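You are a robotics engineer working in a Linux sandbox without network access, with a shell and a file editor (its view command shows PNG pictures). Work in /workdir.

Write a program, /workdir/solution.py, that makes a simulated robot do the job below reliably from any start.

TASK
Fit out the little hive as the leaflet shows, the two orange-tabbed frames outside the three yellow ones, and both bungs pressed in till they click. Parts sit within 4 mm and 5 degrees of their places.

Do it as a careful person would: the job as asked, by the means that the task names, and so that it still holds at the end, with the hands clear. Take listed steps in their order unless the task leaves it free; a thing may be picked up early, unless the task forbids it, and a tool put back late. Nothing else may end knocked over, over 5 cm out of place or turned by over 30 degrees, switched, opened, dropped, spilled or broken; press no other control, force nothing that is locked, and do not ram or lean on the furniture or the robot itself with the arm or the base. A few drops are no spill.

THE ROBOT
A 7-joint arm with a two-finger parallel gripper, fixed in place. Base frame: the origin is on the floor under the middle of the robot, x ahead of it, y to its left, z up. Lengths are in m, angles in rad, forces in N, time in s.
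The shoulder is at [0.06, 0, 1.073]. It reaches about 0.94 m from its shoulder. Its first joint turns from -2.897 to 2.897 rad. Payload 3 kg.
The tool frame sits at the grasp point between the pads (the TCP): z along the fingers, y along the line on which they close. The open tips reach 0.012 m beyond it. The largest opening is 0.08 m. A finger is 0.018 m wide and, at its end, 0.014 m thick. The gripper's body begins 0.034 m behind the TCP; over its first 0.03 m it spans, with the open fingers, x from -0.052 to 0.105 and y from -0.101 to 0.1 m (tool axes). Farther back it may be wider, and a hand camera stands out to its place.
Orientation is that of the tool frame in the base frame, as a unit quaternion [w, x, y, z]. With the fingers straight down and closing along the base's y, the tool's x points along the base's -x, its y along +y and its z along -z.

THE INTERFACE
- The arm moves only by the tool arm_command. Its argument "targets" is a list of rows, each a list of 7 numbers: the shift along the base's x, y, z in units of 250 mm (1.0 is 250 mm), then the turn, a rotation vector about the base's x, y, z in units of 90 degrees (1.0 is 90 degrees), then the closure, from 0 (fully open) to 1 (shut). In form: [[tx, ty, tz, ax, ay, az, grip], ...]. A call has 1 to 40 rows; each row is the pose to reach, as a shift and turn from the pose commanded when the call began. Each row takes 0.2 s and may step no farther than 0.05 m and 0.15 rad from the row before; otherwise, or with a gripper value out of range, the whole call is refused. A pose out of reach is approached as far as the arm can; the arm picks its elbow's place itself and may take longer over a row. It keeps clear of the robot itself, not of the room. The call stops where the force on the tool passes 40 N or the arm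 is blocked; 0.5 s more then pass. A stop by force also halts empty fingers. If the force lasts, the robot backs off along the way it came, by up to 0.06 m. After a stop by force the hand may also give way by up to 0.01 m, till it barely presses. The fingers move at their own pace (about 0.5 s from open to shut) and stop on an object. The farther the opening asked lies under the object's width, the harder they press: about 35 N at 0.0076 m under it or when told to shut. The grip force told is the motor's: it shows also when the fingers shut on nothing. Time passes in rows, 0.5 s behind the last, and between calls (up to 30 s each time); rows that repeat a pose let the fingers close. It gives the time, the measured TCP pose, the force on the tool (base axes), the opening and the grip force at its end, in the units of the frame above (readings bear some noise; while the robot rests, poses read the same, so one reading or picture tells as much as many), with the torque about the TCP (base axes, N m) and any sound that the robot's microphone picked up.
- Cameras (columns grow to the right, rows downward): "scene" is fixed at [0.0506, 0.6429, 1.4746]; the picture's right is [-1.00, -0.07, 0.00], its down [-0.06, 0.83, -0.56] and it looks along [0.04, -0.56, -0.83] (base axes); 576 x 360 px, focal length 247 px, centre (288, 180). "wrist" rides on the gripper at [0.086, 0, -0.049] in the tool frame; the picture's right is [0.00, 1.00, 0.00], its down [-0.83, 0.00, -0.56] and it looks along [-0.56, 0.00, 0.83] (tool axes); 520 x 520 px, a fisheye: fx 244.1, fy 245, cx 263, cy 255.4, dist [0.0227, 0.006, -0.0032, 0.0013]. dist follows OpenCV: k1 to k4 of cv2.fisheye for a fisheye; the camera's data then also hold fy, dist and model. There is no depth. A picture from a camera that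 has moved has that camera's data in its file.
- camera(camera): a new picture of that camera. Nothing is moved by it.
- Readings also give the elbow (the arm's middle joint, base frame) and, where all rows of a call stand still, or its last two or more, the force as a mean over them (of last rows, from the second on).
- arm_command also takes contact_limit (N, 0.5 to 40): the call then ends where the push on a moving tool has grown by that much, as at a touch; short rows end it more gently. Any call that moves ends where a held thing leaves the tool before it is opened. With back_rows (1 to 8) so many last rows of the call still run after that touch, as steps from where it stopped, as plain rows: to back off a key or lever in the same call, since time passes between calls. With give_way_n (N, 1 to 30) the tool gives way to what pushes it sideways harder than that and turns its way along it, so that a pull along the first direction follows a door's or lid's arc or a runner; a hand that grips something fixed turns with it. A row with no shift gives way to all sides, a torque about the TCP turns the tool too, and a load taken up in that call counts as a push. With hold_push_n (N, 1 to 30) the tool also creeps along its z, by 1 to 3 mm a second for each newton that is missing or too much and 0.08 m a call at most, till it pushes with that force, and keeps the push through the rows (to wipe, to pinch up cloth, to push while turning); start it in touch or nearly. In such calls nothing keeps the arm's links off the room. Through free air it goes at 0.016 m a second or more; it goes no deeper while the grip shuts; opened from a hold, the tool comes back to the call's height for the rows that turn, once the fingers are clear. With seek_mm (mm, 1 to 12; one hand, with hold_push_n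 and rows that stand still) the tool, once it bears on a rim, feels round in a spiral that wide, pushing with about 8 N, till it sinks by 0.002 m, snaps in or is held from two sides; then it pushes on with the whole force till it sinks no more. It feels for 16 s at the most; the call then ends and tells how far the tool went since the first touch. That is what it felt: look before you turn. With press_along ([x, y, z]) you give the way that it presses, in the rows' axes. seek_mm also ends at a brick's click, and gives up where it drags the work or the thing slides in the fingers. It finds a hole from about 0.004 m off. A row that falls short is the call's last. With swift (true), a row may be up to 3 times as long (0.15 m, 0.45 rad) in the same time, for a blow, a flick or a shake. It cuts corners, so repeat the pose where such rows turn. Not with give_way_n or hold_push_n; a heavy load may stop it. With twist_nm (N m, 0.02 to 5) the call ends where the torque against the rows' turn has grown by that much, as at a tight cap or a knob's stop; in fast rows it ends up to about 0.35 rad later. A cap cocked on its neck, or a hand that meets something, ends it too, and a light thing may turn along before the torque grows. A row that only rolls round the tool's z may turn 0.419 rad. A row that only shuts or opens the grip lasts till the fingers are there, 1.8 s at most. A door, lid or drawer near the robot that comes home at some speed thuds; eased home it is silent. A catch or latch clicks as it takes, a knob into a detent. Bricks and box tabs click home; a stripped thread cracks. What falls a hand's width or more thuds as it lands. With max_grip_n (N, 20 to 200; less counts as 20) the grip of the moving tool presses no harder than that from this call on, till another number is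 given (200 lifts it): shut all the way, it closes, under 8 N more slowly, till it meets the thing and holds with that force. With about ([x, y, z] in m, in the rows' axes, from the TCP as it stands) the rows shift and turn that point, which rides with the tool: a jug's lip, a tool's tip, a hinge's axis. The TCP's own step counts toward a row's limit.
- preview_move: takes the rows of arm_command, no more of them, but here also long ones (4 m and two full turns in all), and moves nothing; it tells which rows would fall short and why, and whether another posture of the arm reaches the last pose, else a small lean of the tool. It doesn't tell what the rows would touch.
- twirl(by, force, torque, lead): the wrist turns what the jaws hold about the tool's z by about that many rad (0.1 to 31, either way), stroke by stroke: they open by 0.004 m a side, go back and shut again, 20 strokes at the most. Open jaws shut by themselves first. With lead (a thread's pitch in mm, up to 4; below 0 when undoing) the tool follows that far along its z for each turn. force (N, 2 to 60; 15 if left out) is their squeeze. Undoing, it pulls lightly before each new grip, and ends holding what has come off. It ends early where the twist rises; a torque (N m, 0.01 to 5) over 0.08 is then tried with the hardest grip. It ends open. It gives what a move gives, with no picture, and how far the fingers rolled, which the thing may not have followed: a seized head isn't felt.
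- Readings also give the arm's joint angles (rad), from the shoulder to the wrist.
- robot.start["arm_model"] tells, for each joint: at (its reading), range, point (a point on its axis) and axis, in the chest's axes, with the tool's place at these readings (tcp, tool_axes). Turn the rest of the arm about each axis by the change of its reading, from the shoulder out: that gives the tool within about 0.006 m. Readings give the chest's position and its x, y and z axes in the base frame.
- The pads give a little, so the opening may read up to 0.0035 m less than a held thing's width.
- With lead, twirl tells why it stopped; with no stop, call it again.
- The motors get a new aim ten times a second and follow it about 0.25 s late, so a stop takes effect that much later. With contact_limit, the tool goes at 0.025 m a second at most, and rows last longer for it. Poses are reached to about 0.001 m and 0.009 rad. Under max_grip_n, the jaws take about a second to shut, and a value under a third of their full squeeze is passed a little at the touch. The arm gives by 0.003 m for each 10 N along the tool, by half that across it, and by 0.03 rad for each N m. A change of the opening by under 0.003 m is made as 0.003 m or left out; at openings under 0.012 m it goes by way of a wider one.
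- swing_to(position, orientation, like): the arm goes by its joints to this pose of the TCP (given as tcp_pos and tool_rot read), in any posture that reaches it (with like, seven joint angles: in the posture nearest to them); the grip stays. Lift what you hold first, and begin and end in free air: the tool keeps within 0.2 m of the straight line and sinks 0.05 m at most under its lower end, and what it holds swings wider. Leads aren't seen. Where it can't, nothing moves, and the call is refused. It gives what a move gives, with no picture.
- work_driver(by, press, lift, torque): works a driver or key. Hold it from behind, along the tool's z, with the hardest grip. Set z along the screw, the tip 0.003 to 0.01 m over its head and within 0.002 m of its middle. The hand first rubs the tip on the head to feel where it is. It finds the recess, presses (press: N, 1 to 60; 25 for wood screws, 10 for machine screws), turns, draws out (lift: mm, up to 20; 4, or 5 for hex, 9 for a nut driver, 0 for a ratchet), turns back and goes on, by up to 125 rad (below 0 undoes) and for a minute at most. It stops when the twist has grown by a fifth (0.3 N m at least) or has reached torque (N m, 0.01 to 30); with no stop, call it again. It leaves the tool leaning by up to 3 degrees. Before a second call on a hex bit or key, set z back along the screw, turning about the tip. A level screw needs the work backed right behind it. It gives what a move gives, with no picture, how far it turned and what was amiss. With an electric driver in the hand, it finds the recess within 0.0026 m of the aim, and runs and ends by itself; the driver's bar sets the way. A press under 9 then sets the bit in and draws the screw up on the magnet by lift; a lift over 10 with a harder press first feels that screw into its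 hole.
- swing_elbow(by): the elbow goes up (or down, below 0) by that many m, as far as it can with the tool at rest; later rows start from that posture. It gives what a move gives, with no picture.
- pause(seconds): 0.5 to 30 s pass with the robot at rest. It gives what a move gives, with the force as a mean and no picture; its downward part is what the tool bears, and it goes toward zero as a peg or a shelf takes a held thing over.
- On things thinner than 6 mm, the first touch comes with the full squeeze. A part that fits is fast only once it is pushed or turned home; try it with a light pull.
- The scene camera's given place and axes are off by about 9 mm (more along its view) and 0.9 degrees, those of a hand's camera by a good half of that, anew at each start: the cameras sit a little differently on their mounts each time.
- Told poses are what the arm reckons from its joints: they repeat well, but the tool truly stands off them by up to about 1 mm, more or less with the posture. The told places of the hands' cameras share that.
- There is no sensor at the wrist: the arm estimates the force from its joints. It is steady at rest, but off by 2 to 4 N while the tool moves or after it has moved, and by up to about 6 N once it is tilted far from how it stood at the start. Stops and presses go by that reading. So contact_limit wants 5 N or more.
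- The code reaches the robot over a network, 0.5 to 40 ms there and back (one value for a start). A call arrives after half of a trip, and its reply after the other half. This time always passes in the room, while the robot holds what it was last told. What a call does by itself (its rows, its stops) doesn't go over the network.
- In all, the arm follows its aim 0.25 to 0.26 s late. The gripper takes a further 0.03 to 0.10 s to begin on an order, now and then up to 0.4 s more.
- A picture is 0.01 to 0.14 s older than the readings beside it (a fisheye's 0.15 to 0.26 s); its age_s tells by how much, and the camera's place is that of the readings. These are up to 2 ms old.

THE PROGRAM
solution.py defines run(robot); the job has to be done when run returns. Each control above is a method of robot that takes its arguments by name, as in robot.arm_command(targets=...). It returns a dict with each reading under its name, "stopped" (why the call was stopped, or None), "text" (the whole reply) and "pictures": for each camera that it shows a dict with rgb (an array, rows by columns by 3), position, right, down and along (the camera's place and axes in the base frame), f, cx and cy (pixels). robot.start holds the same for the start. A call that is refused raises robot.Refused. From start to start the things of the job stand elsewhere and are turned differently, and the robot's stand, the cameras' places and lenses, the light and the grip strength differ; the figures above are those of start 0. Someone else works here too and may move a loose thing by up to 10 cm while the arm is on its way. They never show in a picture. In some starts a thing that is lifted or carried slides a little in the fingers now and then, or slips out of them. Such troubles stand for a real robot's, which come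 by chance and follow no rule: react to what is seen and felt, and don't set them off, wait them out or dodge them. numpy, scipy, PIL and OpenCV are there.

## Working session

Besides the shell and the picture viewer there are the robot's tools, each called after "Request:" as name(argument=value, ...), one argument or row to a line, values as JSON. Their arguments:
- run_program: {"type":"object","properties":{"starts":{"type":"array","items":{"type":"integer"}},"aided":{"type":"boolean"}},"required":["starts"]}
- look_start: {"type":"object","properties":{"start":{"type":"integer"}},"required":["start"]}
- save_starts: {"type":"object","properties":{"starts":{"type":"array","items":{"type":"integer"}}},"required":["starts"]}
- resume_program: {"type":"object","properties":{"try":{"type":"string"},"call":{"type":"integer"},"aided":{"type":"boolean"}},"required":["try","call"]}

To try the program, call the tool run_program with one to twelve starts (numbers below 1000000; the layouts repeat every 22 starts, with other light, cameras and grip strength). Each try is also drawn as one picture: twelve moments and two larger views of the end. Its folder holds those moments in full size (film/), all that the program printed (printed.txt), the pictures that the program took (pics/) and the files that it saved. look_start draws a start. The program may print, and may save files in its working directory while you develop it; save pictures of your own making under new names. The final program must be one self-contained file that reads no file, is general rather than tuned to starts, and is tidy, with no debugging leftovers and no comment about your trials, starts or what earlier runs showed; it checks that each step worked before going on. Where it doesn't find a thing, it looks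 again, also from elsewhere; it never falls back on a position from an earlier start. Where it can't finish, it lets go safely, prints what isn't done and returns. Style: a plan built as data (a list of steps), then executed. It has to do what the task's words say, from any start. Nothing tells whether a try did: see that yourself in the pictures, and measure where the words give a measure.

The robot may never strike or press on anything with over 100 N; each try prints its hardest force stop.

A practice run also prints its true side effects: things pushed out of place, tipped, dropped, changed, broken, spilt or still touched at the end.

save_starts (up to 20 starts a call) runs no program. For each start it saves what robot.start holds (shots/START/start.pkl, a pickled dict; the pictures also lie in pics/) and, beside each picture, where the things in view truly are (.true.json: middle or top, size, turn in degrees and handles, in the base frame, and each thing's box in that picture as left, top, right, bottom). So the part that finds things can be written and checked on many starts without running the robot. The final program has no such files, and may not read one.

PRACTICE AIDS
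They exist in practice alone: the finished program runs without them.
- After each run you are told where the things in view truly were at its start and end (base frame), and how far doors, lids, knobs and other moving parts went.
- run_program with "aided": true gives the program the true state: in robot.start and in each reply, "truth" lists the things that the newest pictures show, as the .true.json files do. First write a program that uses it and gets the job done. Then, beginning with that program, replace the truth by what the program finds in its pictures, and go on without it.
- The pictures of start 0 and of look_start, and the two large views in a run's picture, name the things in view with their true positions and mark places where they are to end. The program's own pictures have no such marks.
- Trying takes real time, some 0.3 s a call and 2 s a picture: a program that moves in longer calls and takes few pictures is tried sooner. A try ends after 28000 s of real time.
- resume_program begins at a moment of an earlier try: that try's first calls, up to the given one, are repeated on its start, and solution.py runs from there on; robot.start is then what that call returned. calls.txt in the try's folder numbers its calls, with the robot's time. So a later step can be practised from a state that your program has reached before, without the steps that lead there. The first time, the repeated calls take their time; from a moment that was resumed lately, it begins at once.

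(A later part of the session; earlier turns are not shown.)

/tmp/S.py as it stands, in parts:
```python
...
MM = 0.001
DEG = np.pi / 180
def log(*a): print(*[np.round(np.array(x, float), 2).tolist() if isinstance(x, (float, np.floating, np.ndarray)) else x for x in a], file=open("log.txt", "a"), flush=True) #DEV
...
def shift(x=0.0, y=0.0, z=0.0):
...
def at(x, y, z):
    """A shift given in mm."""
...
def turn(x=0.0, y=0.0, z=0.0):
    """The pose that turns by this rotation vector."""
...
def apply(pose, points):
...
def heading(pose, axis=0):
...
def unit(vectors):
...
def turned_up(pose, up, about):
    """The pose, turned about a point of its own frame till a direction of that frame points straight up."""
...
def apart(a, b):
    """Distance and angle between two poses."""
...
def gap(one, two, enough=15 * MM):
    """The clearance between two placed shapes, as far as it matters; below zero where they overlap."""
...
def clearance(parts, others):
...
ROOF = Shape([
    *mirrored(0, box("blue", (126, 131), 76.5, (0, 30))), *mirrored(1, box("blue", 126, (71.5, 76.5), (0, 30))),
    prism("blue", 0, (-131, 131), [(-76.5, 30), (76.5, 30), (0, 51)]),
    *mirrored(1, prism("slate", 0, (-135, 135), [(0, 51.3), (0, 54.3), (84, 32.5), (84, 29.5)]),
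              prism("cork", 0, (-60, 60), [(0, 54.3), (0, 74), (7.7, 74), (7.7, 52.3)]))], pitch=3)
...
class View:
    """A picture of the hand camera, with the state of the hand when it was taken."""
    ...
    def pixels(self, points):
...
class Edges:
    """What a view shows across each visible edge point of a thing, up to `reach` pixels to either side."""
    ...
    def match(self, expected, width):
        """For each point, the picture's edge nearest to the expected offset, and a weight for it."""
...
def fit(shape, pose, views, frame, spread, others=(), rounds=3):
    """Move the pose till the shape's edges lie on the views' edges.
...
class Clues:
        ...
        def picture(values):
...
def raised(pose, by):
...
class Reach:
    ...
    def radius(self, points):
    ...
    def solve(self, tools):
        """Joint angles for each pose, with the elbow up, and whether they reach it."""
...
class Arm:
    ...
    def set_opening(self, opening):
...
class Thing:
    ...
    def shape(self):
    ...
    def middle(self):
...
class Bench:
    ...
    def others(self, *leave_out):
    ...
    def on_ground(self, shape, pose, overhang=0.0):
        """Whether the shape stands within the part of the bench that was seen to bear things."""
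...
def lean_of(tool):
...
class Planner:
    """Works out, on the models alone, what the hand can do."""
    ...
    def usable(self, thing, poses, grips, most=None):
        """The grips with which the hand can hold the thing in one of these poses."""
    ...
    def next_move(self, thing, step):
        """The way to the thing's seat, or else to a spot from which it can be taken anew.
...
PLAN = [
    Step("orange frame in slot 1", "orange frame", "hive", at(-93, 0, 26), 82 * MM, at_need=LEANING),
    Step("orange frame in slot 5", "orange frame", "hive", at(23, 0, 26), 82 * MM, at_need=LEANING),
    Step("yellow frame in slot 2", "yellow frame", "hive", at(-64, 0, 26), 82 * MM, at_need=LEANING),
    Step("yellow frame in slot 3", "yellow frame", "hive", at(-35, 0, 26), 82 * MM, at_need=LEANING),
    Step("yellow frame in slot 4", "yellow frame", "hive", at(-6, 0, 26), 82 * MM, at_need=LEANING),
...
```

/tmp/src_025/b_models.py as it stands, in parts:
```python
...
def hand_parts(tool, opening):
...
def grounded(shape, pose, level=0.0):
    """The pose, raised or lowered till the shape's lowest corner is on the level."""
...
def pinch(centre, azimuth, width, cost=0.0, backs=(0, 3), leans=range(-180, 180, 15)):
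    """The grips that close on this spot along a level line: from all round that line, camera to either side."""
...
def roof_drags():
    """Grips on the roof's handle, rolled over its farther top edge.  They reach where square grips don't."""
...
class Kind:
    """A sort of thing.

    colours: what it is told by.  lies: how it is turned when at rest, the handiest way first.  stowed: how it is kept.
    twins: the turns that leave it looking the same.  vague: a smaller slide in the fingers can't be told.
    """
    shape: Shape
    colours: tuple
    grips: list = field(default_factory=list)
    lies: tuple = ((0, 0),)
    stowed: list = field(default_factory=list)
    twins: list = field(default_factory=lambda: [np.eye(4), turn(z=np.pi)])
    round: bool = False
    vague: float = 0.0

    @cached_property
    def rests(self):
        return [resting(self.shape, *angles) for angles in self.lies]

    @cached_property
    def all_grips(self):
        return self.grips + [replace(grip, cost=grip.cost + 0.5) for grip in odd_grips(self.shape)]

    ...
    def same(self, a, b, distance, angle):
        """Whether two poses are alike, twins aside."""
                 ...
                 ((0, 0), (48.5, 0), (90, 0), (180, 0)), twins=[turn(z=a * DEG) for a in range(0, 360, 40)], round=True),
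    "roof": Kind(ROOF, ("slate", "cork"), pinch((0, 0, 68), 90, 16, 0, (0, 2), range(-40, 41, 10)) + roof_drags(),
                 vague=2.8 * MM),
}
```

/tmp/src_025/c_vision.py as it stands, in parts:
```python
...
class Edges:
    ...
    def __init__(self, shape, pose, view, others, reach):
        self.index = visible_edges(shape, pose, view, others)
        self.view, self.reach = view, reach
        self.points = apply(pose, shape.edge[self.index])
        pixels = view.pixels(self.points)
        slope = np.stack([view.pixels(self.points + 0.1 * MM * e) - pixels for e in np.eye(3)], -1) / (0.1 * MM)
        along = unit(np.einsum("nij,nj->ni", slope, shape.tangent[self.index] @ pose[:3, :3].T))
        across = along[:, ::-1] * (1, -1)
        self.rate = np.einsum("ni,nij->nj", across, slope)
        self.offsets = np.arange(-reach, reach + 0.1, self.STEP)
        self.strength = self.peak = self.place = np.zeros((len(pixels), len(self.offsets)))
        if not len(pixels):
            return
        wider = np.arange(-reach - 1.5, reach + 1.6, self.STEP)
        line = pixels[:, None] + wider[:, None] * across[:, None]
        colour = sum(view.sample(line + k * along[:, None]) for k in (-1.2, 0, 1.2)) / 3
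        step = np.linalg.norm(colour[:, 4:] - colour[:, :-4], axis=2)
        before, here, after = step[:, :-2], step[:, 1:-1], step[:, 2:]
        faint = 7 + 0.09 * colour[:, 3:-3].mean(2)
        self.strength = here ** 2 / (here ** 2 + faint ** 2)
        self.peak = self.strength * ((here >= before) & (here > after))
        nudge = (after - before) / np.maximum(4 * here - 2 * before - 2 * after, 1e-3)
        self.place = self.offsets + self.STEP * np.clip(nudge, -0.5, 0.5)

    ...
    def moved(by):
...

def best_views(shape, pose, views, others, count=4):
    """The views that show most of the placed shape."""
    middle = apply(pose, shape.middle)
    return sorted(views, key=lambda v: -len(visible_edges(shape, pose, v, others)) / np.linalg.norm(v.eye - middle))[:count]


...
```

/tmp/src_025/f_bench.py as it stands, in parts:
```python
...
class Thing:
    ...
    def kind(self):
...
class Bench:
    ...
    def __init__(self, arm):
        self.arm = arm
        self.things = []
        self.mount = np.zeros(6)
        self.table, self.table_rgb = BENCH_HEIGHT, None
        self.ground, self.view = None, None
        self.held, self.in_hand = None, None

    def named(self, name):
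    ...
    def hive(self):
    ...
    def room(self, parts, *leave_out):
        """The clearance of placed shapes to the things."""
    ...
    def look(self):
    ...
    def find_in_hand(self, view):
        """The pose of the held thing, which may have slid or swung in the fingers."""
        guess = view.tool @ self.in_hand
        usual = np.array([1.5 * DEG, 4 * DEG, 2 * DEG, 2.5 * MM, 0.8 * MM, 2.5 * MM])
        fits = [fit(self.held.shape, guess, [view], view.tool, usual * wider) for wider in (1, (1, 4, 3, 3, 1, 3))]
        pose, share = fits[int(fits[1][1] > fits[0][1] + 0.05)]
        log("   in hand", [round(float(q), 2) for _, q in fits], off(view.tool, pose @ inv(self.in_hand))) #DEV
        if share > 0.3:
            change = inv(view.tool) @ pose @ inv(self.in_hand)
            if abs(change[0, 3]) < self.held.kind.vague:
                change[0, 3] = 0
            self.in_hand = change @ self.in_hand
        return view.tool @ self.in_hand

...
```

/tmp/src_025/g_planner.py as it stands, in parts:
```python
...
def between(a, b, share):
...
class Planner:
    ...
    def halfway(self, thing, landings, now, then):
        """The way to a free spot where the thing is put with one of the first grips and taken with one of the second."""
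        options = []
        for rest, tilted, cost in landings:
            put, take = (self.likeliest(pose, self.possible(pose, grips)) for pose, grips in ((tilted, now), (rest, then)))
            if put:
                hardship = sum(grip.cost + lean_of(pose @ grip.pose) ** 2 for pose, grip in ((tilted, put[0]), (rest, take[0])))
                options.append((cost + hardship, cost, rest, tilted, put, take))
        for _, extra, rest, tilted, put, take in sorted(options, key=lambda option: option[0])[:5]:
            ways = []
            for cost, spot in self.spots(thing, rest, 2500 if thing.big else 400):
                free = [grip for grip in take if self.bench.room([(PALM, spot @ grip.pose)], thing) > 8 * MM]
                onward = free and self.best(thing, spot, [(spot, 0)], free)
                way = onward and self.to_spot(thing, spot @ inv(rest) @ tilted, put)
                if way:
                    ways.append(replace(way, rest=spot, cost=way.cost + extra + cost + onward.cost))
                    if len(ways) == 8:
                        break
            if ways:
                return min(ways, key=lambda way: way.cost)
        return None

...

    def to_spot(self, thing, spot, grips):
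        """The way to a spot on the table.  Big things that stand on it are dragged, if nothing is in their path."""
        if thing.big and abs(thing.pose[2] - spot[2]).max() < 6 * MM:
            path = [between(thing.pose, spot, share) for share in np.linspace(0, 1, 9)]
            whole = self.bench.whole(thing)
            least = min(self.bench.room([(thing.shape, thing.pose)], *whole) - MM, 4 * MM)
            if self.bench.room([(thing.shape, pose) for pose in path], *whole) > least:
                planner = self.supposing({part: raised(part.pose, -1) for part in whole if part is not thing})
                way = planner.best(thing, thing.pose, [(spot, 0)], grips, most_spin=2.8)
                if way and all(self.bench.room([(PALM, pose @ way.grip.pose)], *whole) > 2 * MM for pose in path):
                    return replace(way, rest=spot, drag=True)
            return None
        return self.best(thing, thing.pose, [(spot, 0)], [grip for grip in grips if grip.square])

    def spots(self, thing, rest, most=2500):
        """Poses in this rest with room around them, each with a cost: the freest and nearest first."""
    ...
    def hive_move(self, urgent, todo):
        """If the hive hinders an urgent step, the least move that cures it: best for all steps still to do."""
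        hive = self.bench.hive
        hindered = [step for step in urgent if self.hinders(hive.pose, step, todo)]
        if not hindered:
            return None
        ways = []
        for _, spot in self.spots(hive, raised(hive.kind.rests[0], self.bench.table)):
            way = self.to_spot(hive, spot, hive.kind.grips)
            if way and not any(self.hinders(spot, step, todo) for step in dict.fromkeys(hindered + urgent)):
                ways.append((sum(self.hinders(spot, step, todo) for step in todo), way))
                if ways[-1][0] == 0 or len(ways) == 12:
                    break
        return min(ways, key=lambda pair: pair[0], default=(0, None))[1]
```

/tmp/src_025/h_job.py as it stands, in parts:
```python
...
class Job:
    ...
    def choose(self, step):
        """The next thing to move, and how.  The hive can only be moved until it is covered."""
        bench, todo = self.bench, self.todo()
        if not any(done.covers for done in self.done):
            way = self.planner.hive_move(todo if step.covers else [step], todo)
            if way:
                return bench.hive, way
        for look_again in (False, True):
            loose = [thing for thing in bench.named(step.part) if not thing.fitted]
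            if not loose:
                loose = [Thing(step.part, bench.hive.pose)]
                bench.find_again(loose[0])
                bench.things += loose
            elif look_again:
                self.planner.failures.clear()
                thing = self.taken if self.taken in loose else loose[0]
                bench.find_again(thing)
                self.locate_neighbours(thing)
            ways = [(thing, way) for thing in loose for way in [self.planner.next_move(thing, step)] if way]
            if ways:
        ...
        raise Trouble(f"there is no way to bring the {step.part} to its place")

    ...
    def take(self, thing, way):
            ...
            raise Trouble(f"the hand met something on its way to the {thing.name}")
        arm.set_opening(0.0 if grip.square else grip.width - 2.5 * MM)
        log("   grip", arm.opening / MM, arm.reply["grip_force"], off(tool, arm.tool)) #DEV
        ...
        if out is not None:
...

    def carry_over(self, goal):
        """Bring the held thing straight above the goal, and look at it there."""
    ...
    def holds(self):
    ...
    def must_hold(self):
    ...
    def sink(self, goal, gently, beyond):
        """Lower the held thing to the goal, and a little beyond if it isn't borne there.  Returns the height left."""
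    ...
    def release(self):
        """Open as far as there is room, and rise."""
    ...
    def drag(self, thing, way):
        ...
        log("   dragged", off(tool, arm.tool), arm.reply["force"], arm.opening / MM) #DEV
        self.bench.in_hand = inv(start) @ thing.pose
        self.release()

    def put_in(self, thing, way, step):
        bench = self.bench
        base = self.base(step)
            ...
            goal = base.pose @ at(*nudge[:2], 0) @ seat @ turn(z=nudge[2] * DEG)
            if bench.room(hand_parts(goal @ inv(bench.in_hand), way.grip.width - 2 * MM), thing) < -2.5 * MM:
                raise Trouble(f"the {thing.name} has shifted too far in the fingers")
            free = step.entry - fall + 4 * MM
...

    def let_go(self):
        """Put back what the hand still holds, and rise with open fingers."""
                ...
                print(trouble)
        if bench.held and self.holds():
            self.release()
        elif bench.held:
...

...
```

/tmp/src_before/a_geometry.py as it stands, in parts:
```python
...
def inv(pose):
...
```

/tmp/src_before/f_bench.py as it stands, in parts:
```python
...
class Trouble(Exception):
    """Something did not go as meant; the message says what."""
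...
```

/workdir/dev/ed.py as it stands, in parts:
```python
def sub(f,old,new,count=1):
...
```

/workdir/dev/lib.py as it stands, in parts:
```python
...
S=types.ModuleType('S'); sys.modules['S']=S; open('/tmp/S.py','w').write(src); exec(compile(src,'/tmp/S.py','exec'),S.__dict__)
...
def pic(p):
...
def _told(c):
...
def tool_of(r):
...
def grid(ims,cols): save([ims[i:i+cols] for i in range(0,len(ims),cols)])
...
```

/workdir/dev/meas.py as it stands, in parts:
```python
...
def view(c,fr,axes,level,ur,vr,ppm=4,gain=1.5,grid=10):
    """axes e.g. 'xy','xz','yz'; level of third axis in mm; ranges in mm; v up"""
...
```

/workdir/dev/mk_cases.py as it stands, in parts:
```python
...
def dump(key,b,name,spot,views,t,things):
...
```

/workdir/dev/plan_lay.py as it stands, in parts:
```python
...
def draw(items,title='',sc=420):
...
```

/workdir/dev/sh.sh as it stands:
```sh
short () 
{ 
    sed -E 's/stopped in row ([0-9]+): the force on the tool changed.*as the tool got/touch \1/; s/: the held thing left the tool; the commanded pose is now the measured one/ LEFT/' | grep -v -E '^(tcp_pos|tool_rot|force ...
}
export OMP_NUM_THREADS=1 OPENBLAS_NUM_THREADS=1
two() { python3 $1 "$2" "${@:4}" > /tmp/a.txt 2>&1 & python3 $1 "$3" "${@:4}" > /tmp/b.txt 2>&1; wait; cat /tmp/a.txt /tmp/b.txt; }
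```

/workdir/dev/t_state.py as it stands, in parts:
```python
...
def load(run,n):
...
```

View /workdir/dev/m.png

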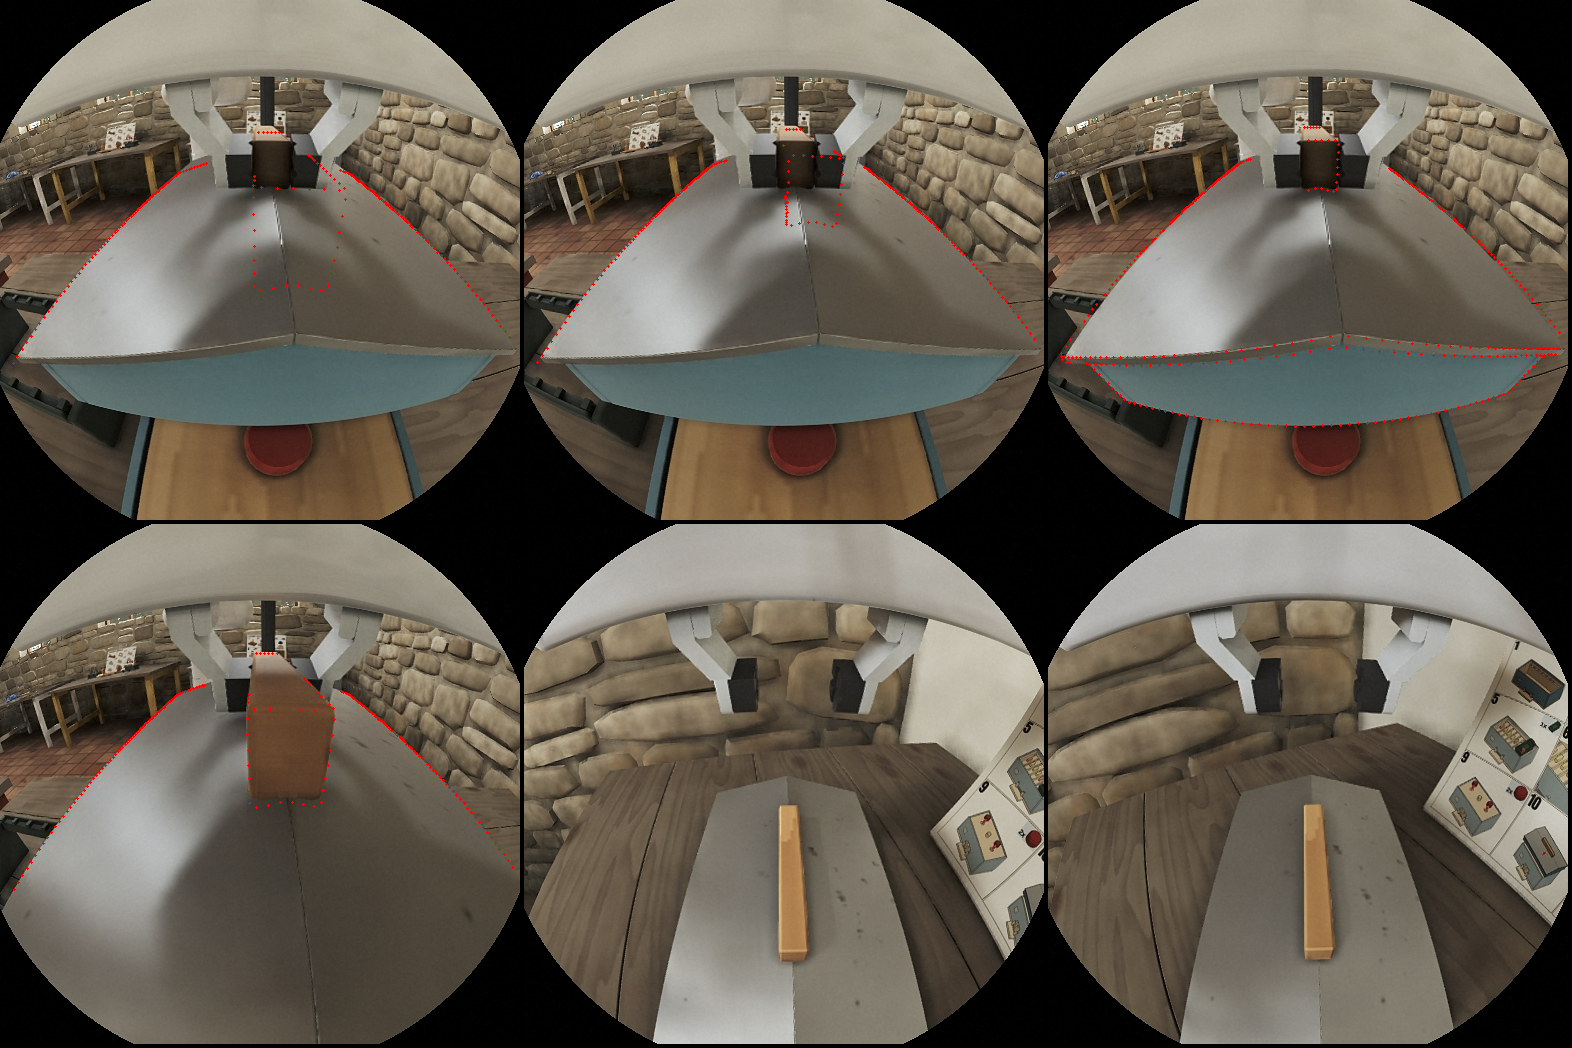

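```bash
cd /workdir; source dev/sh.sh; cat > dev/t_slid.py <<'EOF'
import sys;sys.path.insert(0,'/workdir/dev')
from lib import *
import pickle
S.log=lambda *a:None
def support(shape,pose,v):
    e=Edges(shape,pose,v,(),3)
    if not len(e.index): return 0,0
    L=np.linalg.norm(v.pixels(e.points+MM*shape.tangent[e.index]@pose[:3,:3].T)-v.pixels(e.points),axis=1)
    f=e.match(np.zeros(len(e.index)),1.5)[1]
    return (f-0.35)@L,f@L/L.sum()
for run,k in eval(sys.argv[1]):
    st=pickle.load(open(f'runs/{run}/state12.pkl','rb'))
    fs=sorted(glob.glob(f'runs/{run}/pics/*wrist.png'),key=lambda f:int(f.split('/')[-1].split('_')[0]))
    f=fs[k] if k<0 else f'runs/{run}/pics/{k}_wrist.png'
    s=int(run.split('start')[1]); s0=pickle.load(open(f'shots/{s%22}/start.pkl','rb'))
    from lib import _told
    M=inv(_told(s0['pictures']['wrist']))@tool_of(s0); c=pic(f[:-4]); v=View(c,_told(c)@M,0.016,st['mount'])
    yaw=heading(v.tool,1)-np.pi/2
    T=shift(*v.tool[:3,3])@turn(z=yaw)@at(0,0,-68)
    if apply(inv(T),v.eye)[0]>0: T=T@turn(z=np.pi)
    t0=time.time();o=[]
    for x in np.arange(-72,73,12):
        P=T@at(x,0,0)
        p,q=fit(ROOF,P,[v],shift(*apply(P,ROOF.middle)),(1*DEG,1*DEG,2*DEG,6*MM,6*MM,1.5*MM))
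        o.append((*support(ROOF,p,v),(inv(T)@p)[0,3]/MM))
    print(run[4:],f[-13:-10],round(lean_of(v.tool)/DEG),' '.join(f'{q:4.0f}' for q,_,_ in o),'| best',np.round(max(o),2).tolist(),round(o[6][1],2),flush=True)
EOF
two dev/t_slid.py '[("025_start59",390)]+[(f"024_start{s}",-2) for s in range(42,52)]' '[(f"025_start{s}",-2) for s in (52,53,54,57,58,59,60,61)]'
```

```text
start59 390 20   31   19    7  -22   13   19   61   62   62   36   41  178  177 | best [178.25, 0.6, 60.09] 0.53
start42 433 20   35    7   60  -65   -2   45   97   71   51   29 -115 -108  -73 | best [96.72, 0.65, 1.96] 0.65
start43 397 20   11   15   16  -22    2   34  110   78   69   64  -79 -107  -87 | best [110.05, 0.68, 1.01] 0.68
start44 470 0   59   66   71   76   93  125  168  116  121   51   40  -48  -39 | best [168.1, 0.76, 0.63] 0.76
start45 485 20  -21   -4  -75  -70    8   30   99   73   51   50 -105 -107  -99 | best [98.89, 0.65, 1.13] 0.65
start46 424 10   32   38   36   46   60   82  127   83   48  -33  -64  -65  -57 | best [127.32, 0.7, -0.54] 0.7
start47 554 20   58   53   45   11   46   86  119   98   86   50  -74  -73  -55 | best [119.25, 0.72, 0.97] 0.72
start48 523 10   73   78   84   94  117  119  165  165   69   49   38   35  -10 | best [165.49, 0.7, 2.13] 0.7
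start49 410 10   40   47   54   61   66  103  141  112  110   60  -50  -71  -47 | best [141.22, 0.73, 1.8] 0.73
start50 408 10   56   56   45   70   88  108  158  118   79   40  -69  -61  -50 | best [157.93, 0.71, 1.68] 0.71
start51 422 30    0    0    0    0   16   30  100  100   23   46  -12  -49  -68 | best [100.48, 0.68, 6.11] 0.68
start52 478 40   46   68   66   95  103  187  187  187   88   74   50   38   36 | best [187.41, 0.78, -1.5] 0.78
start53 497 0   64   71   80   76   86  115  154  121  106   58   34  -55  -54 | best [154.08, 0.71, -0.33] 0.71
start54 392 0   67   72   73   84   93  119  158  126  107   55   38  -46  -49 | best [157.58, 0.73, 2.08] 0.73
start57 375 0   41   39   59   71   79  105  125   59   45   42  -40  -44  -39 | best [125.0, 0.68, -1.32] 0.68
start58 396 0   74   82   92   91  105  130  174  132  121   58   50  -28  -41 | best [173.64, 0.75, 0.37] 0.75
start59 525 20  -27  -27   25  -26    3   47  108   97   77   75  -77  -84  -82 | best [107.66, 0.67, 3.51] 0.67
start60 429 10   81   85   83  105  120  127  172  172   62   46   37   35  -13 | best [171.73, 0.72, 0.26] 0.72
start61 389 10   10   20   21   18   39   49  112   54   22   17  -75  -76  -70 | best [112.09, 0.66, 0.21] 0.66
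```

```bash
cd /workdir; python3 - <<'EOF'
import glob,re,ast,collections,numpy as np
D=collections.defaultdict(list)
for f in sorted(glob.glob('runs/0[12]*/log.txt')):
    if int(f[5:8])<19: continue
    name=None;first=False
    for l in open(f,errors='ignore'):
        m=re.match(r'  way (.*?) (True|False) (True|False) ([\d.]+) .* (True|False)$',l)
        if m: name=(m[1],m[5]);first=True;lean=m[4]
        m=re.match(r'   in hand (\[.*?\]) (\[.*\])',l)
        if m and first:
            q=ast.literal_eval(m[1]);o=ast.literal_eval(m[2]);D[name].append((max(q),f[5:17],lean,o));first=False
for k,v in sorted(D.items()):
    q=np.array([x[0] for x in v]);print(k,len(q),np.percentile(q,[0,5,50]).round(2),[x for x in sorted(v)[:4] if x[0]<0.5])
print()
for k,v in sorted(D.items()):
    print(k,[(x[1],x[3]) for x in v if np.linalg.norm(x[3][3:])>5 or np.linalg.norm(x[3][:3])>5])
EOF
```

```text
('bung', 'False') 4 [0.65 0.65 0.66] []
('bung', 'True') 79 [0.42 0.69 0.78] [(0.42, '021_start37/', '30.0', [1.7, 0.1, -0.2, 1.3, 2.3, -1.6])]
('crown board', 'True') 41 [0.67 0.68 0.76] []
('feeder', 'False') 1 [0.68 0.68 0.68] []
('feeder', 'True') 39 [0.5  0.56 0.67] []
('float', 'True') 50 [0.4  0.52 0.66] [(0.4, '021_start33/', '15.0', [1.7, 0.4, -2.5, 0.2, 1.5, -0.3])]
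('gate', 'True') 77 [0.55 0.61 0.7 ] []
('grid', 'True') 39 [0.56 0.57 0.63] []
('orange frame', 'False') 5 [0.46 0.49 0.6 ] [(0.46, '022_start13/', '7.45', [-0.2, -0.0, 0.9, -0.3, 1.9, -0.2])]
('orange frame', 'True') 91 [0.63 0.64 0.72] []
('roof', 'True') 34 [0.65 0.66 0.73] []
('yellow frame', 'False') 5 [0.53 0.54 0.59] []
('yellow frame', 'True') 133 [0.55 0.63 0.7 ] []

('bung', 'False') []
('bung', 'True') [('024_start44/', [1.7, 1.2, 5.7, -0.2, 0.0, 0.1])]
('crown board', 'True') [('024_start50/', [-0.0, 1.1, 0.3, 0.1, 0.0, -5.3]), ('025_start56/', [0.8, 1.0, -1.3, 0.1, -0.1, 8.2])]
('feeder', 'False') []
('feeder', 'True') []
('float', 'True') [('022_start0/l', [0.9, 0.9, -2.1, 2.5, -1.1, -6.0]), ('024_start47/', [-1.2, 0.8, 0.4, -0.5, 0.8, -6.7])]
('gate', 'True') []
('grid', 'True') [('021_start35/', [2.6, 0.3, 4.7, -0.2, -0.6, -0.0]), ('025_start58/', [-1.6, -0.3, 5.5, 0.1, 0.5, 0.5]), ('025_start59/', [1.1, 0.4, 5.6, -0.5, 0.0, -0.3])]
('orange frame', 'False') []
('orange frame', 'True') [('022_start21/', [-0.3, 0.5, 6.2, -0.1, 0.4, -0.3])]
('roof', 'True') [('022_start0/l', [-0.9, 0.2, 5.3, -0.0, 0.1, -0.1])]
('yellow frame', 'False') []
('yellow frame', 'True') [('021_start39/', [2.2, 0.6, 5.8, 0.1, -0.3, 0.0]), ('022_start8/l', [0.2, -0.1, 6.8, 0.3, 0.3, 0.3])]
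```

```bash
cd /workdir; cat > /tmp/e1.py <<'EOF'
import sys; sys.path.insert(0,'/workdir/dev')
from ed import *
# --- models
sub('b_models.py','''    twins: the turns that leave it looking the same.  vague: a smaller slide in the fingers can't be told.
''','''    twins: the turns that leave it looking the same.  long: it shows little of how it lies along the fingers' x.
''')
sub('b_models.py','''    vague: float = 0.0
''','''    long: bool = False
''')
sub('b_models.py','''range(-40, 41, 10)) + roof_drags(),
                 vague=2.8 * MM),
}
''','''range(-40, 41, 10)) + roof_drags(),
                 long=True),
}
# Once the crown board is on, the hive is dragged by that board's knob.
KNOB_GRIPS = pinch((0, 0, 144), 90, 24, 0, (0,), (-15, 0, 15))
''')
# --- vision
sub('c_vision.py','''        along = unit(np.einsum("nij,nj->ni", slope, shape.tangent[self.index] @ pose[:3, :3].T))
''','''        along = np.einsum("nij,nj->ni", slope, shape.tangent[self.index] @ pose[:3, :3].T)
        self.length, along = np.linalg.norm(along, axis=1) * MM, unit(along)
''')
sub('c_vision.py','''def best_views(''','''def lengthwise(shape, pose, view):
    """How far a long thing lies off this pose along its x.  Its ends tell, so edges count by their length in the picture."""
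    found = []
    for x in np.arange(-6, 7) * 12 * MM:
        fitted = fit(shape, pose @ shift(x), [view], pose @ shift(x) @ shift(*shape.middle),
                     (DEG, DEG, 2 * DEG, 6 * MM, 6 * MM, 1.5 * MM))[0]
        edges, away = Edges(shape, fitted, view, (), 3), abs((inv(pose) @ fitted)[0, 3])
        support = (edges.match(np.zeros(len(edges.index)), 1.5)[1] - 0.35) @ edges.length
        found.append((support - 15 * (away > 9 * MM), away))
    log("   lengthwise", np.array(found)[:, 0].round(), max(found)[1] / MM) #DEV
    return max(found)[1]


def best_views(''')
# --- bench
sub('f_bench.py','''        self.held, self.in_hand = None, None
''','''        self.held, self.in_hand, self.load_shows = None, None, True
''')
sub('f_bench.py','''        if share > 0.3:
            change = inv(view.tool) @ pose @ inv(self.in_hand)
            if abs(change[0, 3]) < self.held.kind.vague:
''','''        self.load_shows = share > 0.3
        if self.load_shows:
            change = inv(view.tool) @ pose @ inv(self.in_hand)
            if self.held.kind.long and abs(change[0, 3]) < 2.8 * MM:
''')
# --- planner
between('g_planner.py','    def to_spot(','        if thing.big','''    def to_spot(self, thing, spot, grips):
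        """The way to a spot on the table.  Big things that stand on it are dragged, if nothing is in their path."""
''')
sub('g_planner.py','''        if thing.big and abs(thing.pose[2] - spot[2]).max() < 6 * MM:
''','''        if thing.big and abs(apply(thing.pose - spot, thing.shape.corners)[:, 2]).max() < 6 * MM:
''')
sub('g_planner.py','''        ways = []
        for _, spot in self.spots(hive, raised(hive.kind.rests[0], self.bench.table)):
            way = self.to_spot(hive, spot, hive.kind.grips)
            if way and not any(''','''        ways, covered = [], any(board.fitted for board in self.bench.named("crown board"))
        for _, spot in self.spots(hive, raised(hive.kind.rests[0], self.bench.table)):
            way = self.to_spot(hive, spot, KNOB_GRIPS if covered else hive.kind.grips)
            if way and way.drag and not any(''')
sub('g_planner.py','''the least move that cures it''','''the least drag that cures it''')
# --- job
sub('h_job.py','''        """The next thing to move, and how.  The hive can only be moved until it is covered."""
        bench, todo = self.bench, self.todo()
        if not any(done.covers for done in self.done):
            way = self.planner.hive_move(todo if step.covers else [step], todo)
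            if way:
                return bench.hive, way
''','''        """The next thing to move, and how.  If the hive has to move, it had best do so before it is covered."""
        bench, todo = self.bench, self.todo()
        way = self.planner.hive_move(todo if step.covers else [step], todo)
        if way:
            return bench.hive, way
''')
sub('h_job.py','''        arm.set_opening(0.0 if grip.square''','''        if thing.kind.long and lengthwise(thing.shape, thing.pose, bench.look()) > 9 * MM:
            self.planner.failures.append(tool)
            raise Trouble(f"the {thing.name} is no longer where it was")
        arm.set_opening(0.0 if grip.square''')
sub('h_job.py','''        self.bench.in_hand = inv(start) @ thing.pose
        self.release()
''','''        self.bench.in_hand = inv(start) @ thing.pose
        self.release()
        level = turned_up(thing.pose, goal[2, :3], thing.shape.middle)
        self.bench.moved(thing, grounded(thing.shape, level, self.bench.table))
''')
sub('h_job.py','''            if bench.room(hand_parts(goal @ inv(bench.in_hand), way.grip.width - 2 * MM), thing) < -2.5 * MM:
''','''            hand = hand_parts(goal @ inv(bench.in_hand), way.grip.width - 2 * MM)
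            if not bench.load_shows or bench.room(hand, thing) < -2.5 * MM:
''')
between('h_job.py','    def let_go(self):','        if bench.held and self.holds():\n            self.release()','''    def put_back(self):
        """Lower the held thing to where it was taken, as level as the arm can; else right where it is."""
        arm, bench = self.arm, self.bench
        tools = [between(self.origin @ inv(bench.in_hand), self.origin @ self.way.grip.pose, share)
                 for share in np.linspace(0, 1, 6)]
        goal = tools[arm.reach.solve(tools)[1].argmax()] @ bench.in_hand
        try:
            self.carry_over(goal)
        except Trouble:
            self.must_hold()
            goal = grounded(bench.held.shape, arm.tool @ bench.in_hand, bench.table)
        self.sink(goal, 0.1, 1.0 * MM)

    def let_go(self):
        """Put back what the hand still holds, and rise with open fingers."""
        arm, bench = self.arm, self.bench
        if bench.held and self.holds() and not self.way.drag:
            try:
                self.put_back()
            except Trouble as trouble:
                print(f"On the way back: {trouble}")
''')
EOF
python3 /tmp/e1.py; python3 dev/build.py; cat dev/t_route.py; grep -n "vague" src/*.py dev/*.py
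```

```text
2178 lines
import sys;sys.path.insert(0,'/workdir/dev')
from t_plan import *
from plan_lay import draw
ims=[]
for s in eval(sys.argv[1]):
    b=bench(s);P=Planner(b);o=f'{s:2d} ';t0=time.time()
    for n,st in enumerate(PLAN):
        t1=time.time();todo=PLAN[n:]
        w=P.hive_move(todo if st.part=='crown board' else todo[:1],todo) if n<10 else None
        if w: d,a=apart(b.hive.pose,w.goal);o+=f'HIVE@{n} {d/MM:.0f}mm {a/DEG:.0f}deg ({time.time()-t1:.0f}s) ';b.moved(b.hive,w.rest)
        for k in range(4):
            c=[(P.next_move(t,st),t) for t in b.named(st.part) if not t.fitted][:1]
            w,th=c[0]
            if not w: o+=f'**{st.part} STUCK** ';break
            tag=f'{lean_of(th.pose@w.grip.pose)/DEG:.0f}>{lean_of(w.goal@w.grip.pose)/DEG:.0f}'
            if w.final:
                if k or st.part=='gate' or tag!='0>0': o+=f'{st.part[:2]}{tag}'+(f' fall{(w.goal[2,3]-.754)/MM:.0f} ' if st.part=='gate' else ' ')
                if st.part=='gate' and 'draw' in sys.argv: ims.append(draw(b.others()+hand_parts(th.pose@w.grip.pose,.03),str(s)))
                break
            o+=f'{st.part[:2].upper()}[{tag} {apart(th.pose,w.goal)[0]/MM:.0f}] ';th.pose=w.rest
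        th.pose=b.named(st.base)[0].pose@st.seat;th.fitted=True
    print(o,f'{time.time()-t0:.0f}s',flush=True)
if ims: grid(ims,4)
```

```bash
cd /workdir; source dev/sh.sh; grep -a -B3 -A3 "fingers missed" runs/02[1-5]*/log.txt | grep -a -E "missed|seen|grip " | cut -c6-140; cat dev/t_plan.py | head -40
```

```text
021_start31/log.txt-   grip 0.0 23.6 [0.3, -0.4, -0.1, 0.0, 0.0, 0.2]
021_start31/log.txt:  TROUBLE the fingers missed the feeder
021_start31/log.txt-   seen feeder 0.56 0.94 [470.72, 53.02, 764.34] 0.57
021_start34/log.txt-   grip 0.0 33.2 [-0.9, 0.3, -0.8, -0.4, -0.2, 0.1]
021_start34/log.txt:  TROUBLE the fingers missed the bung
021_start34/log.txt-   seen bung 0.7 0.87 [531.49, 242.35, 751.45] 0.0
021_start35/log.txt-   grip 0.0 23.8 [0.2, -0.1, -0.3, 0.1, 0.1, 0.2]
021_start35/log.txt:  TROUBLE the fingers missed the bung
021_start35/log.txt-   seen bung 0.68 0.97 [491.5, 317.06, 751.59] 0.0
021_start36/log.txt-   grip 0.0 24.9 [-0.7, 0.3, -0.6, 0.2, 0.2, -0.1]
021_start36/log.txt:  TROUBLE the fingers missed the feeder
021_start36/log.txt-   seen feeder 0.57 0.94 [652.84, -13.35, 766.19] 0.0
021_start37/log.txt-   grip 0.0 31.4 [0.4, 0.1, -0.2, -0.1, -0.1, 0.2]
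021_start37/log.txt:  TROUBLE the fingers missed the feeder
021_start37/log.txt-   seen feeder 0.58 0.86 [498.44, -57.02, 765.87] 0.0
021_start41/log.txt-   grip 0.0 33.7 [-0.4, -0.2, -0.1, -0.2, -0.0, -0.3]
021_start41/log.txt:  TROUBLE the fingers missed the bung
021_start41/log.txt-   seen bung 0.7 0.95 [451.7, 451.74, 751.03] 0.0
022_start2/log.txt-   grip 0.0 23.3 [0.3, 0.3, -0.6, 0.2, -0.1, -0.1]
022_start2/log.txt:  TROUBLE the fingers missed the crown board
022_start2/log.txt-   seen crown board 0.75 0.86 [684.38, 292.18, 783.05] 14.41
022_start2/log.txt-   grip 0.0 23.2 [0.1, -0.5, -0.4, 0.0, 0.0, -0.1]
022_start2/log.txt:  TROUBLE the fingers missed the crown board
022_start2/log.txt-   seen crown board 0.74 0.86 [684.49, 292.68, 783.09] 14.48
022_start2/log.txt-   grip 0.0 23.1 [-0.0, -0.2, -0.5, -0.0, 0.1, 0.2]
022_start2/log.txt:  TROUBLE the fingers missed the crown board
022_start2/log.txt-   seen crown board 0.73 0.85 [684.56, 292.62, 783.11] 14.45
022_start2/log.txt-   grip 0.0 22.9 [0.2, 0.5, 0.5, -0.1, 0.2, 0.2]
022_start2/log.txt:  TROUBLE the fingers missed the crown board
022_start2/log.txt-   seen crown board 0.77 0.86 [684.42, 292.29, 783.16] 14.39
022_start2/log.txt-   grip 0.0 23.5 [-0.3, 1.0, -0.4, 0.1, -0.1, 0.0]
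022_start2/log.txt:  TROUBLE the fingers missed the crown board
022_start2/log.txt-   seen crown board 0.75 0.87 [684.52, 292.63, 783.06] 14.43
022_start2/log.txt-   grip 0.0 23.8 [0.7, 0.1, -0.1, -0.2, -0.4, 0.3]
022_start2/log.txt:  TROUBLE the fingers missed the crown board
022_start2/log.txt-   seen crown board 0.74 0.85 [684.55, 292.63, 782.98] 14.46
022_start21/log.txt-   grip 0.0 22.5 [0.0, -0.4, 0.6, -0.0, 0.2, 0.0]
022_start21/log.txt:  TROUBLE the fingers missed the bung
022_start21/log.txt-   seen bung 0.63 0.97 [425.45, 392.45, 750.93] 0.0
022_start8/log.txt-   grip 0.0 24.4 [-0.2, -0.0, -0.2, -0.0, 0.0, -0.2]
022_start8/log.txt:  TROUBLE the fingers missed the feeder
022_start8/log.txt-   seen feeder 0.63 0.98 [616.85, -260.64, 765.67] 0.0
024_start42/log.txt-   grip 0.0 26.0 [0.3, -0.6, -0.1, 0.1, 0.1, 0.3]
024_start42/log.txt:  TROUBLE the fingers missed the bung
024_start42/log.txt-   seen bung 0.7 0.94 [523.5, 504.53, 751.09] 0.0
025_start53/log.txt-   grip 0.0 24.9 [-0.2, 0.5, 0.2, 0.2, 0.0, -0.2]
025_start53/log.txt:  TROUBLE the fingers missed the float
025_start53/log.txt-   seen float 0.6 0.89 [522.51, -35.64, 763.45] 0.0
025_start56/log.txt-   grip 0.0 34.0 [0.5, -0.6, -0.8, -0.2, 0.2, -0.1]
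025_start56/log.txt:  TROUBLE the fingers missed the bung
025_start56/log.txt-   seen bung 0.63 0.97 [629.42, 235.06, 751.85] 0.0
025_start60/log.txt-   grip 0.0 22.9 [0.4, -0.1, -0.5, 0.2, -0.1, -0.1]
025_start60/log.txt:  TROUBLE the fingers missed the float
025_start60/log.txt-   seen float 0.67 0.98 [585.74, -131.38, 763.24] 0.0
import sys;sys.path.insert(0,'/workdir/dev')
from t_stock import *
class FakeArm:
    def __init__(s,st): s.reach=Reach(st)
def bench(s):
    st=pickle.load(open(f'shots/{s}/start.pkl','rb'));b=Bench(FakeArm(st))
    for sh,T in world(s):
        n=[k for k,v in NAMES.items() if v is sh][0]
        T=T.copy()
        if sh is HIVE or abs(apply(T,sh.corners)[:,2].min()-0.74)<0.002: T[2,3]+=0.74-apply(T,sh.corners)[:,2].min()
        b.things.append(Thing(n,T))
    b.ground=ConvexHull(np.vstack([apply(p,sh.corners)[:,:2] for sh,p in b.others()])).equations
    return b
if __name__=='__main__':
  for s in eval(sys.argv[1]):
    b=bench(s);P=Planner(b);o=f'{s:2d} ';t0=time.time()
    for st in PLAN:
        base=b.named(st.base)[0];seat=base.pose@st.seat
        th=[t for t in b.named(st.part) if not t.fitted][0]
        goals=[(raised(seat@turn(x=st.slant)@w,f),f/0.02) for w in th.kind.twins for f in np.arange(0,st.fall+MM,4*MM)]
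        G=[g for g in th.kind.grips if g.square]
        w=P.best(th,th.pose,goals,G)
        if w: o+=f'{st.part[:2]}{lean_of(w.goal@w.grip.pose)/DEG:.0f}/{(w.opening-w.grip.width)/2/MM:.0f} '
        else:
            a=P.best(th,th.pose,[(th.pose,0)],th.kind.grips); c=any(P.best(th,g,[(g,0)],G) for g,_ in goals)
            o+=f"{st.part[:2].upper()}[{'%.0f'%(lean_of(th.pose@a.grip.pose)/DEG) if a else 'NOPICK'}{',r%.0f'%(np.arcsin(abs((th.pose@a.grip.pose)[2,1]))/DEG) if a and not a.grip.square else ''}{'' if c else ' NOSEAT'}] "
        th.pose=seat;th.fitted=True
    print(o,f'{time.time()-t0:.0f}s',flush=True)
```

```bash
cd /workdir; source dev/sh.sh; cat > dev/t_moved.py <<'EOF'
"""at each step, displace the part by 4..10 cm (several samples, the most cramped first) and see whether a route exists"""
import sys;sys.path.insert(0,'/workdir/dev')
from t_plan import *
S.log=lambda *a:None
def route(b,n,only=None):
    P=Planner(b);st=PLAN[n];todo=PLAN[n:];o=''
    for k in range(6):
        w=P.hive_move(todo if st.covers else todo[:1],todo)
        if w: d,a=apart(b.hive.pose,w.goal);o+=f'HIVE {d/MM:.0f}mm {a/DEG:.0f}deg ';b.moved(b.hive,w.rest);continue
        th=only or [t for t in b.named(st.part) if not t.fitted][0]
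        w=P.next_move(th,st)
        if not w: return o+'STUCK',False
        tag=f'{lean_of(th.pose@w.grip.pose)/DEG:.0f}>{lean_of(w.goal@w.grip.pose)/DEG:.0f}'+('' if w.grip in th.kind.grips else 'odd')
        if w.final: th.pose=b.named(st.base)[0].pose@st.seat;th.fitted=True;return o+tag,True
        o+=f'[{tag} {apart(th.pose,w.goal)[0]/MM:.0f}] ';th.pose=w.rest
    return o+'LOOP',False
def clone(b):
    c=copy.copy(b);c.things=[Thing(t.name,t.pose.copy(),t.fitted) for t in b.things];return c
if __name__=='__main__':
  seed=int(sys.argv[2]) if len(sys.argv)>2 else 0
  for s in eval(sys.argv[1]):
    b=bench(s);rng=np.random.default_rng(s+100*seed);t0=time.time()
    for n,st in enumerate(PLAN):
        if n>=6:
            w=Planner(b).hive_move(PLAN[n:] if st.covers else PLAN[n:n+1],PLAN[n:])
            if w: b.moved(b.hive,w.rest)
            th=[t for t in b.named(st.part) if not t.fitted][0];c=[]
            for _ in range(200):
                a=rng.uniform(0,7);T=shift(*(rng.uniform(.04,.1)*np.array([np.cos(a),np.sin(a),0])))@th.pose
                room=clearance([(th.shape,T)],b.others(th))
                if room>3*MM and b.on_ground(th.shape,T,30*MM) and b.arm.reach.radius(T[:3,3])<max(.8,b.arm.reach.radius(th.pose[:3,3])):
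                    c.append((min(gap((th.shape,T),o,.06) for o in b.others(th) if o[0].high[2]>.045 or o[1][2,3]>.8),T))
                if len(c)==6: break
            if c:
                g,T=min(c,key=lambda p:p[0]);bb=clone(b);t=bb.things[b.things.index(th)];t.pose=T;t1=time.time()
                near=min((x for x in b.things if x is not th),key=lambda x:gap((th.shape,T),(x.shape,x.pose),.06)).name
                keep=clone(bb);o,ok=route(bb,n,t)
                print(f'{s:2d} {st.part:12s} gap {g/MM:2.0f} {near:12s} {o} ({time.time()-t1:.0f}s)',flush=True)
                if not ok: pickle.dump(([(x.name,x.pose,x.fitted) for x in keep.things],n,b.things.index(th)),open(f'/tmp/stuck_{s}_{n}_{seed}.pkl','wb'))
        o,ok=route(b,n) if n>=6 else ('',False)
        if not ok:
            th=[t for t in b.named(st.part) if not t.fitted][0]
            if n<6:
                w=Planner(b).hive_move(PLAN[n:n+1],PLAN[n:])
                if w: b.moved(b.hive,w.rest)
            th.pose=b.named(st.base)[0].pose@st.seat;th.fitted=True
EOF
(python3 dev/t_moved.py 'range(0,11)' > /tmp/mv_a.txt 2>&1 &  python3 dev/t_moved.py 'range(11,22)' > /tmp/mv_b.txt 2>&1; wait) ; cat /tmp/mv_a.txt /tmp/mv_b.txt | awk '/STUCK|LOOP|HIVE|odd|Error|Trace/' ; cat /tmp/mv_?.txt | wc -l
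```

```text
 1 float        gap 16 rack         [48>48odd 121] 0>0 (6s)
 1 bung         gap  5 hive         HIVE 20mm 0deg [50>8 166] 39>10 (51s)
 1 bung         gap 14 rack         HIVE 4mm 15deg 0>0 (9s)
 2 float        gap  9 rack         STUCK (3s)
 4 float        gap 16 rack         [48>48odd 104] 0>0 (4s)
 5 feeder       gap  9 rack         [8>8odd 107] 0>0 (13s)
 5 float        gap  6 rack         STUCK (4s)
 6 feeder       gap  4 rack         [4>4odd 112] 0>0 (7s)
 6 float        gap  5 rack         STUCK (4s)
 8 float        gap 11 rack         STUCK (3s)
 8 bung         gap 25 rack         STUCK (12s)
10 float        gap 16 rack         STUCK (4s)
12 feeder       gap  7 hive         [10>10odd 118] 0>0 (16s)
12 float        gap 17 rack         [20>20odd 109] 0>0 (6s)
15 bung         gap  9 hive         HIVE 28mm 0deg 10>10 (6s)
15 bung         gap  5 rack         HIVE 48mm 0deg 20>20 (25s)
16 feeder       gap  4 hive         HIVE 32mm 0deg 0>0 (3s)
17 bung         gap  5 hive         HIVE 17mm 15deg [30>30 133] 0>0 (11s)
19 float        gap  6 rack         STUCK (4s)
19 gate         gap 38 rack         STUCK (16s)
20 bung         gap  5 roof         HIVE 32mm 0deg 0>0 (10s)
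21 gate         gap  9 bung         HIVE 27mm 0deg [50>46 101] 56>3 (7s)
153
```

```bash
cd /workdir; source dev/sh.sh; cat dev/plan_lay.py | head -30; cat > dev/v_stuck.py <<'EOF'
import sys;sys.path.insert(0,'/workdir/dev')
from t_moved import *
from plan_lay import draw
ims=[]
for f in sorted(glob.glob('/tmp/stuck_*.pkl')):
    s=int(f.split('_')[1]);things,n,k=pickle.load(open(f,'rb'));b=bench(s);b.things=[Thing(*t) for t in things];th=b.things[k]
    P=Planner(b);u=P.usable(th,[th.pose],th.kind.all_grips)
    print(f,th.name,th.middle.round(3),'r',round(b.arm.reach.radius(th.middle),3),len(u),[round(lean_of(th.pose@g.pose)/DEG) for g in u[:10]])
    ims.append(draw(b.others(),f[11:-4]+th.name))
grid(ims,4)
EOF
python3 dev/v_stuck.py
```

```text
import sys;sys.path.insert(0,'/workdir/dev')
from t_col import *
import pickle
def draw(items,title='',sc=420):
    im=np.full((int(.72*sc),int(1.15*sc),3),255,np.uint8)
    P=lambda p:np.c_[(0.8-p[:,1])*sc,(1.02-p[:,0])*sc].astype(np.int32)
    for r in (0.53,0.79): cv2.circle(im,tuple(int(v) for v in P(np.array([[0.06,0]]))[0]),int(r*sc),(200,200,200),1)
    col={'blue':(80,140,220),'wood':(200,160,100),'dark':(60,60,60),'green':(0,140,0),'red':(230,0,0),'gold':(220,150,0),'pine':(230,210,150),'cork':(170,110,50),'slate':(150,150,170),'metal':(255,0,255),'hand':(0,0,0)}
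    for sh,T in items:
        for c,pc in zip(sh.colours,sh.pieces):
            h=cv2.convexHull(P(apply(T,pc)))
            if c=='hand': cv2.polylines(im,[h],True,(0,0,0))
            else: cv2.fillConvexPoly(im,h,col.get(c,(180,180,0)))
    cv2.putText(im,title,(3,20),0,0.6,(0,0,0),2)
    return im
if __name__=='__main__':
    ims=[]
    for s in range(22):
        it=world(s);st=pickle.load(open(f'shots/{s}/start.pkl','rb'));R=Reach(st)
        T=[T for sh,T in it if sh is ROOF][0]
        ang=wrap(2*(heading(T)-R.azimuth(T[:3,3])))/2/DEG
        print(s,'shoulder',R.shoulder.round(3),'roof r %.3f ang %.0f'%(R.radius(T[:3,3]),ang))
        ims.append(draw(it,str(s)))
    grid(ims,4)
/tmp/stuck_10_7_0.pkl float [ 0.648 -0.105  0.763] r 0.597 0 []
/tmp/stuck_19_7_0.pkl float [ 0.667 -0.128  0.763] r 0.621 0 []
/tmp/stuck_19_8_0.pkl gate [ 0.644 -0.071  0.752] r 0.589 0 []
/tmp/stuck_2_7_0.pkl float [ 0.727 -0.222  0.763] r 0.703 0 []
/tmp/stuck_5_7_0.pkl float [0.632 0.088 0.763] r 0.579 0 []
/tmp/stuck_6_7_0.pkl float [ 0.642 -0.191  0.763] r 0.612 0 []
/tmp/stuck_8_11_0.pkl bung [ 0.682 -0.025  0.752] r 0.622 0 []
/tmp/stuck_8_7_0.pkl float [ 0.864 -0.271  0.763] r 0.849 0 []
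```

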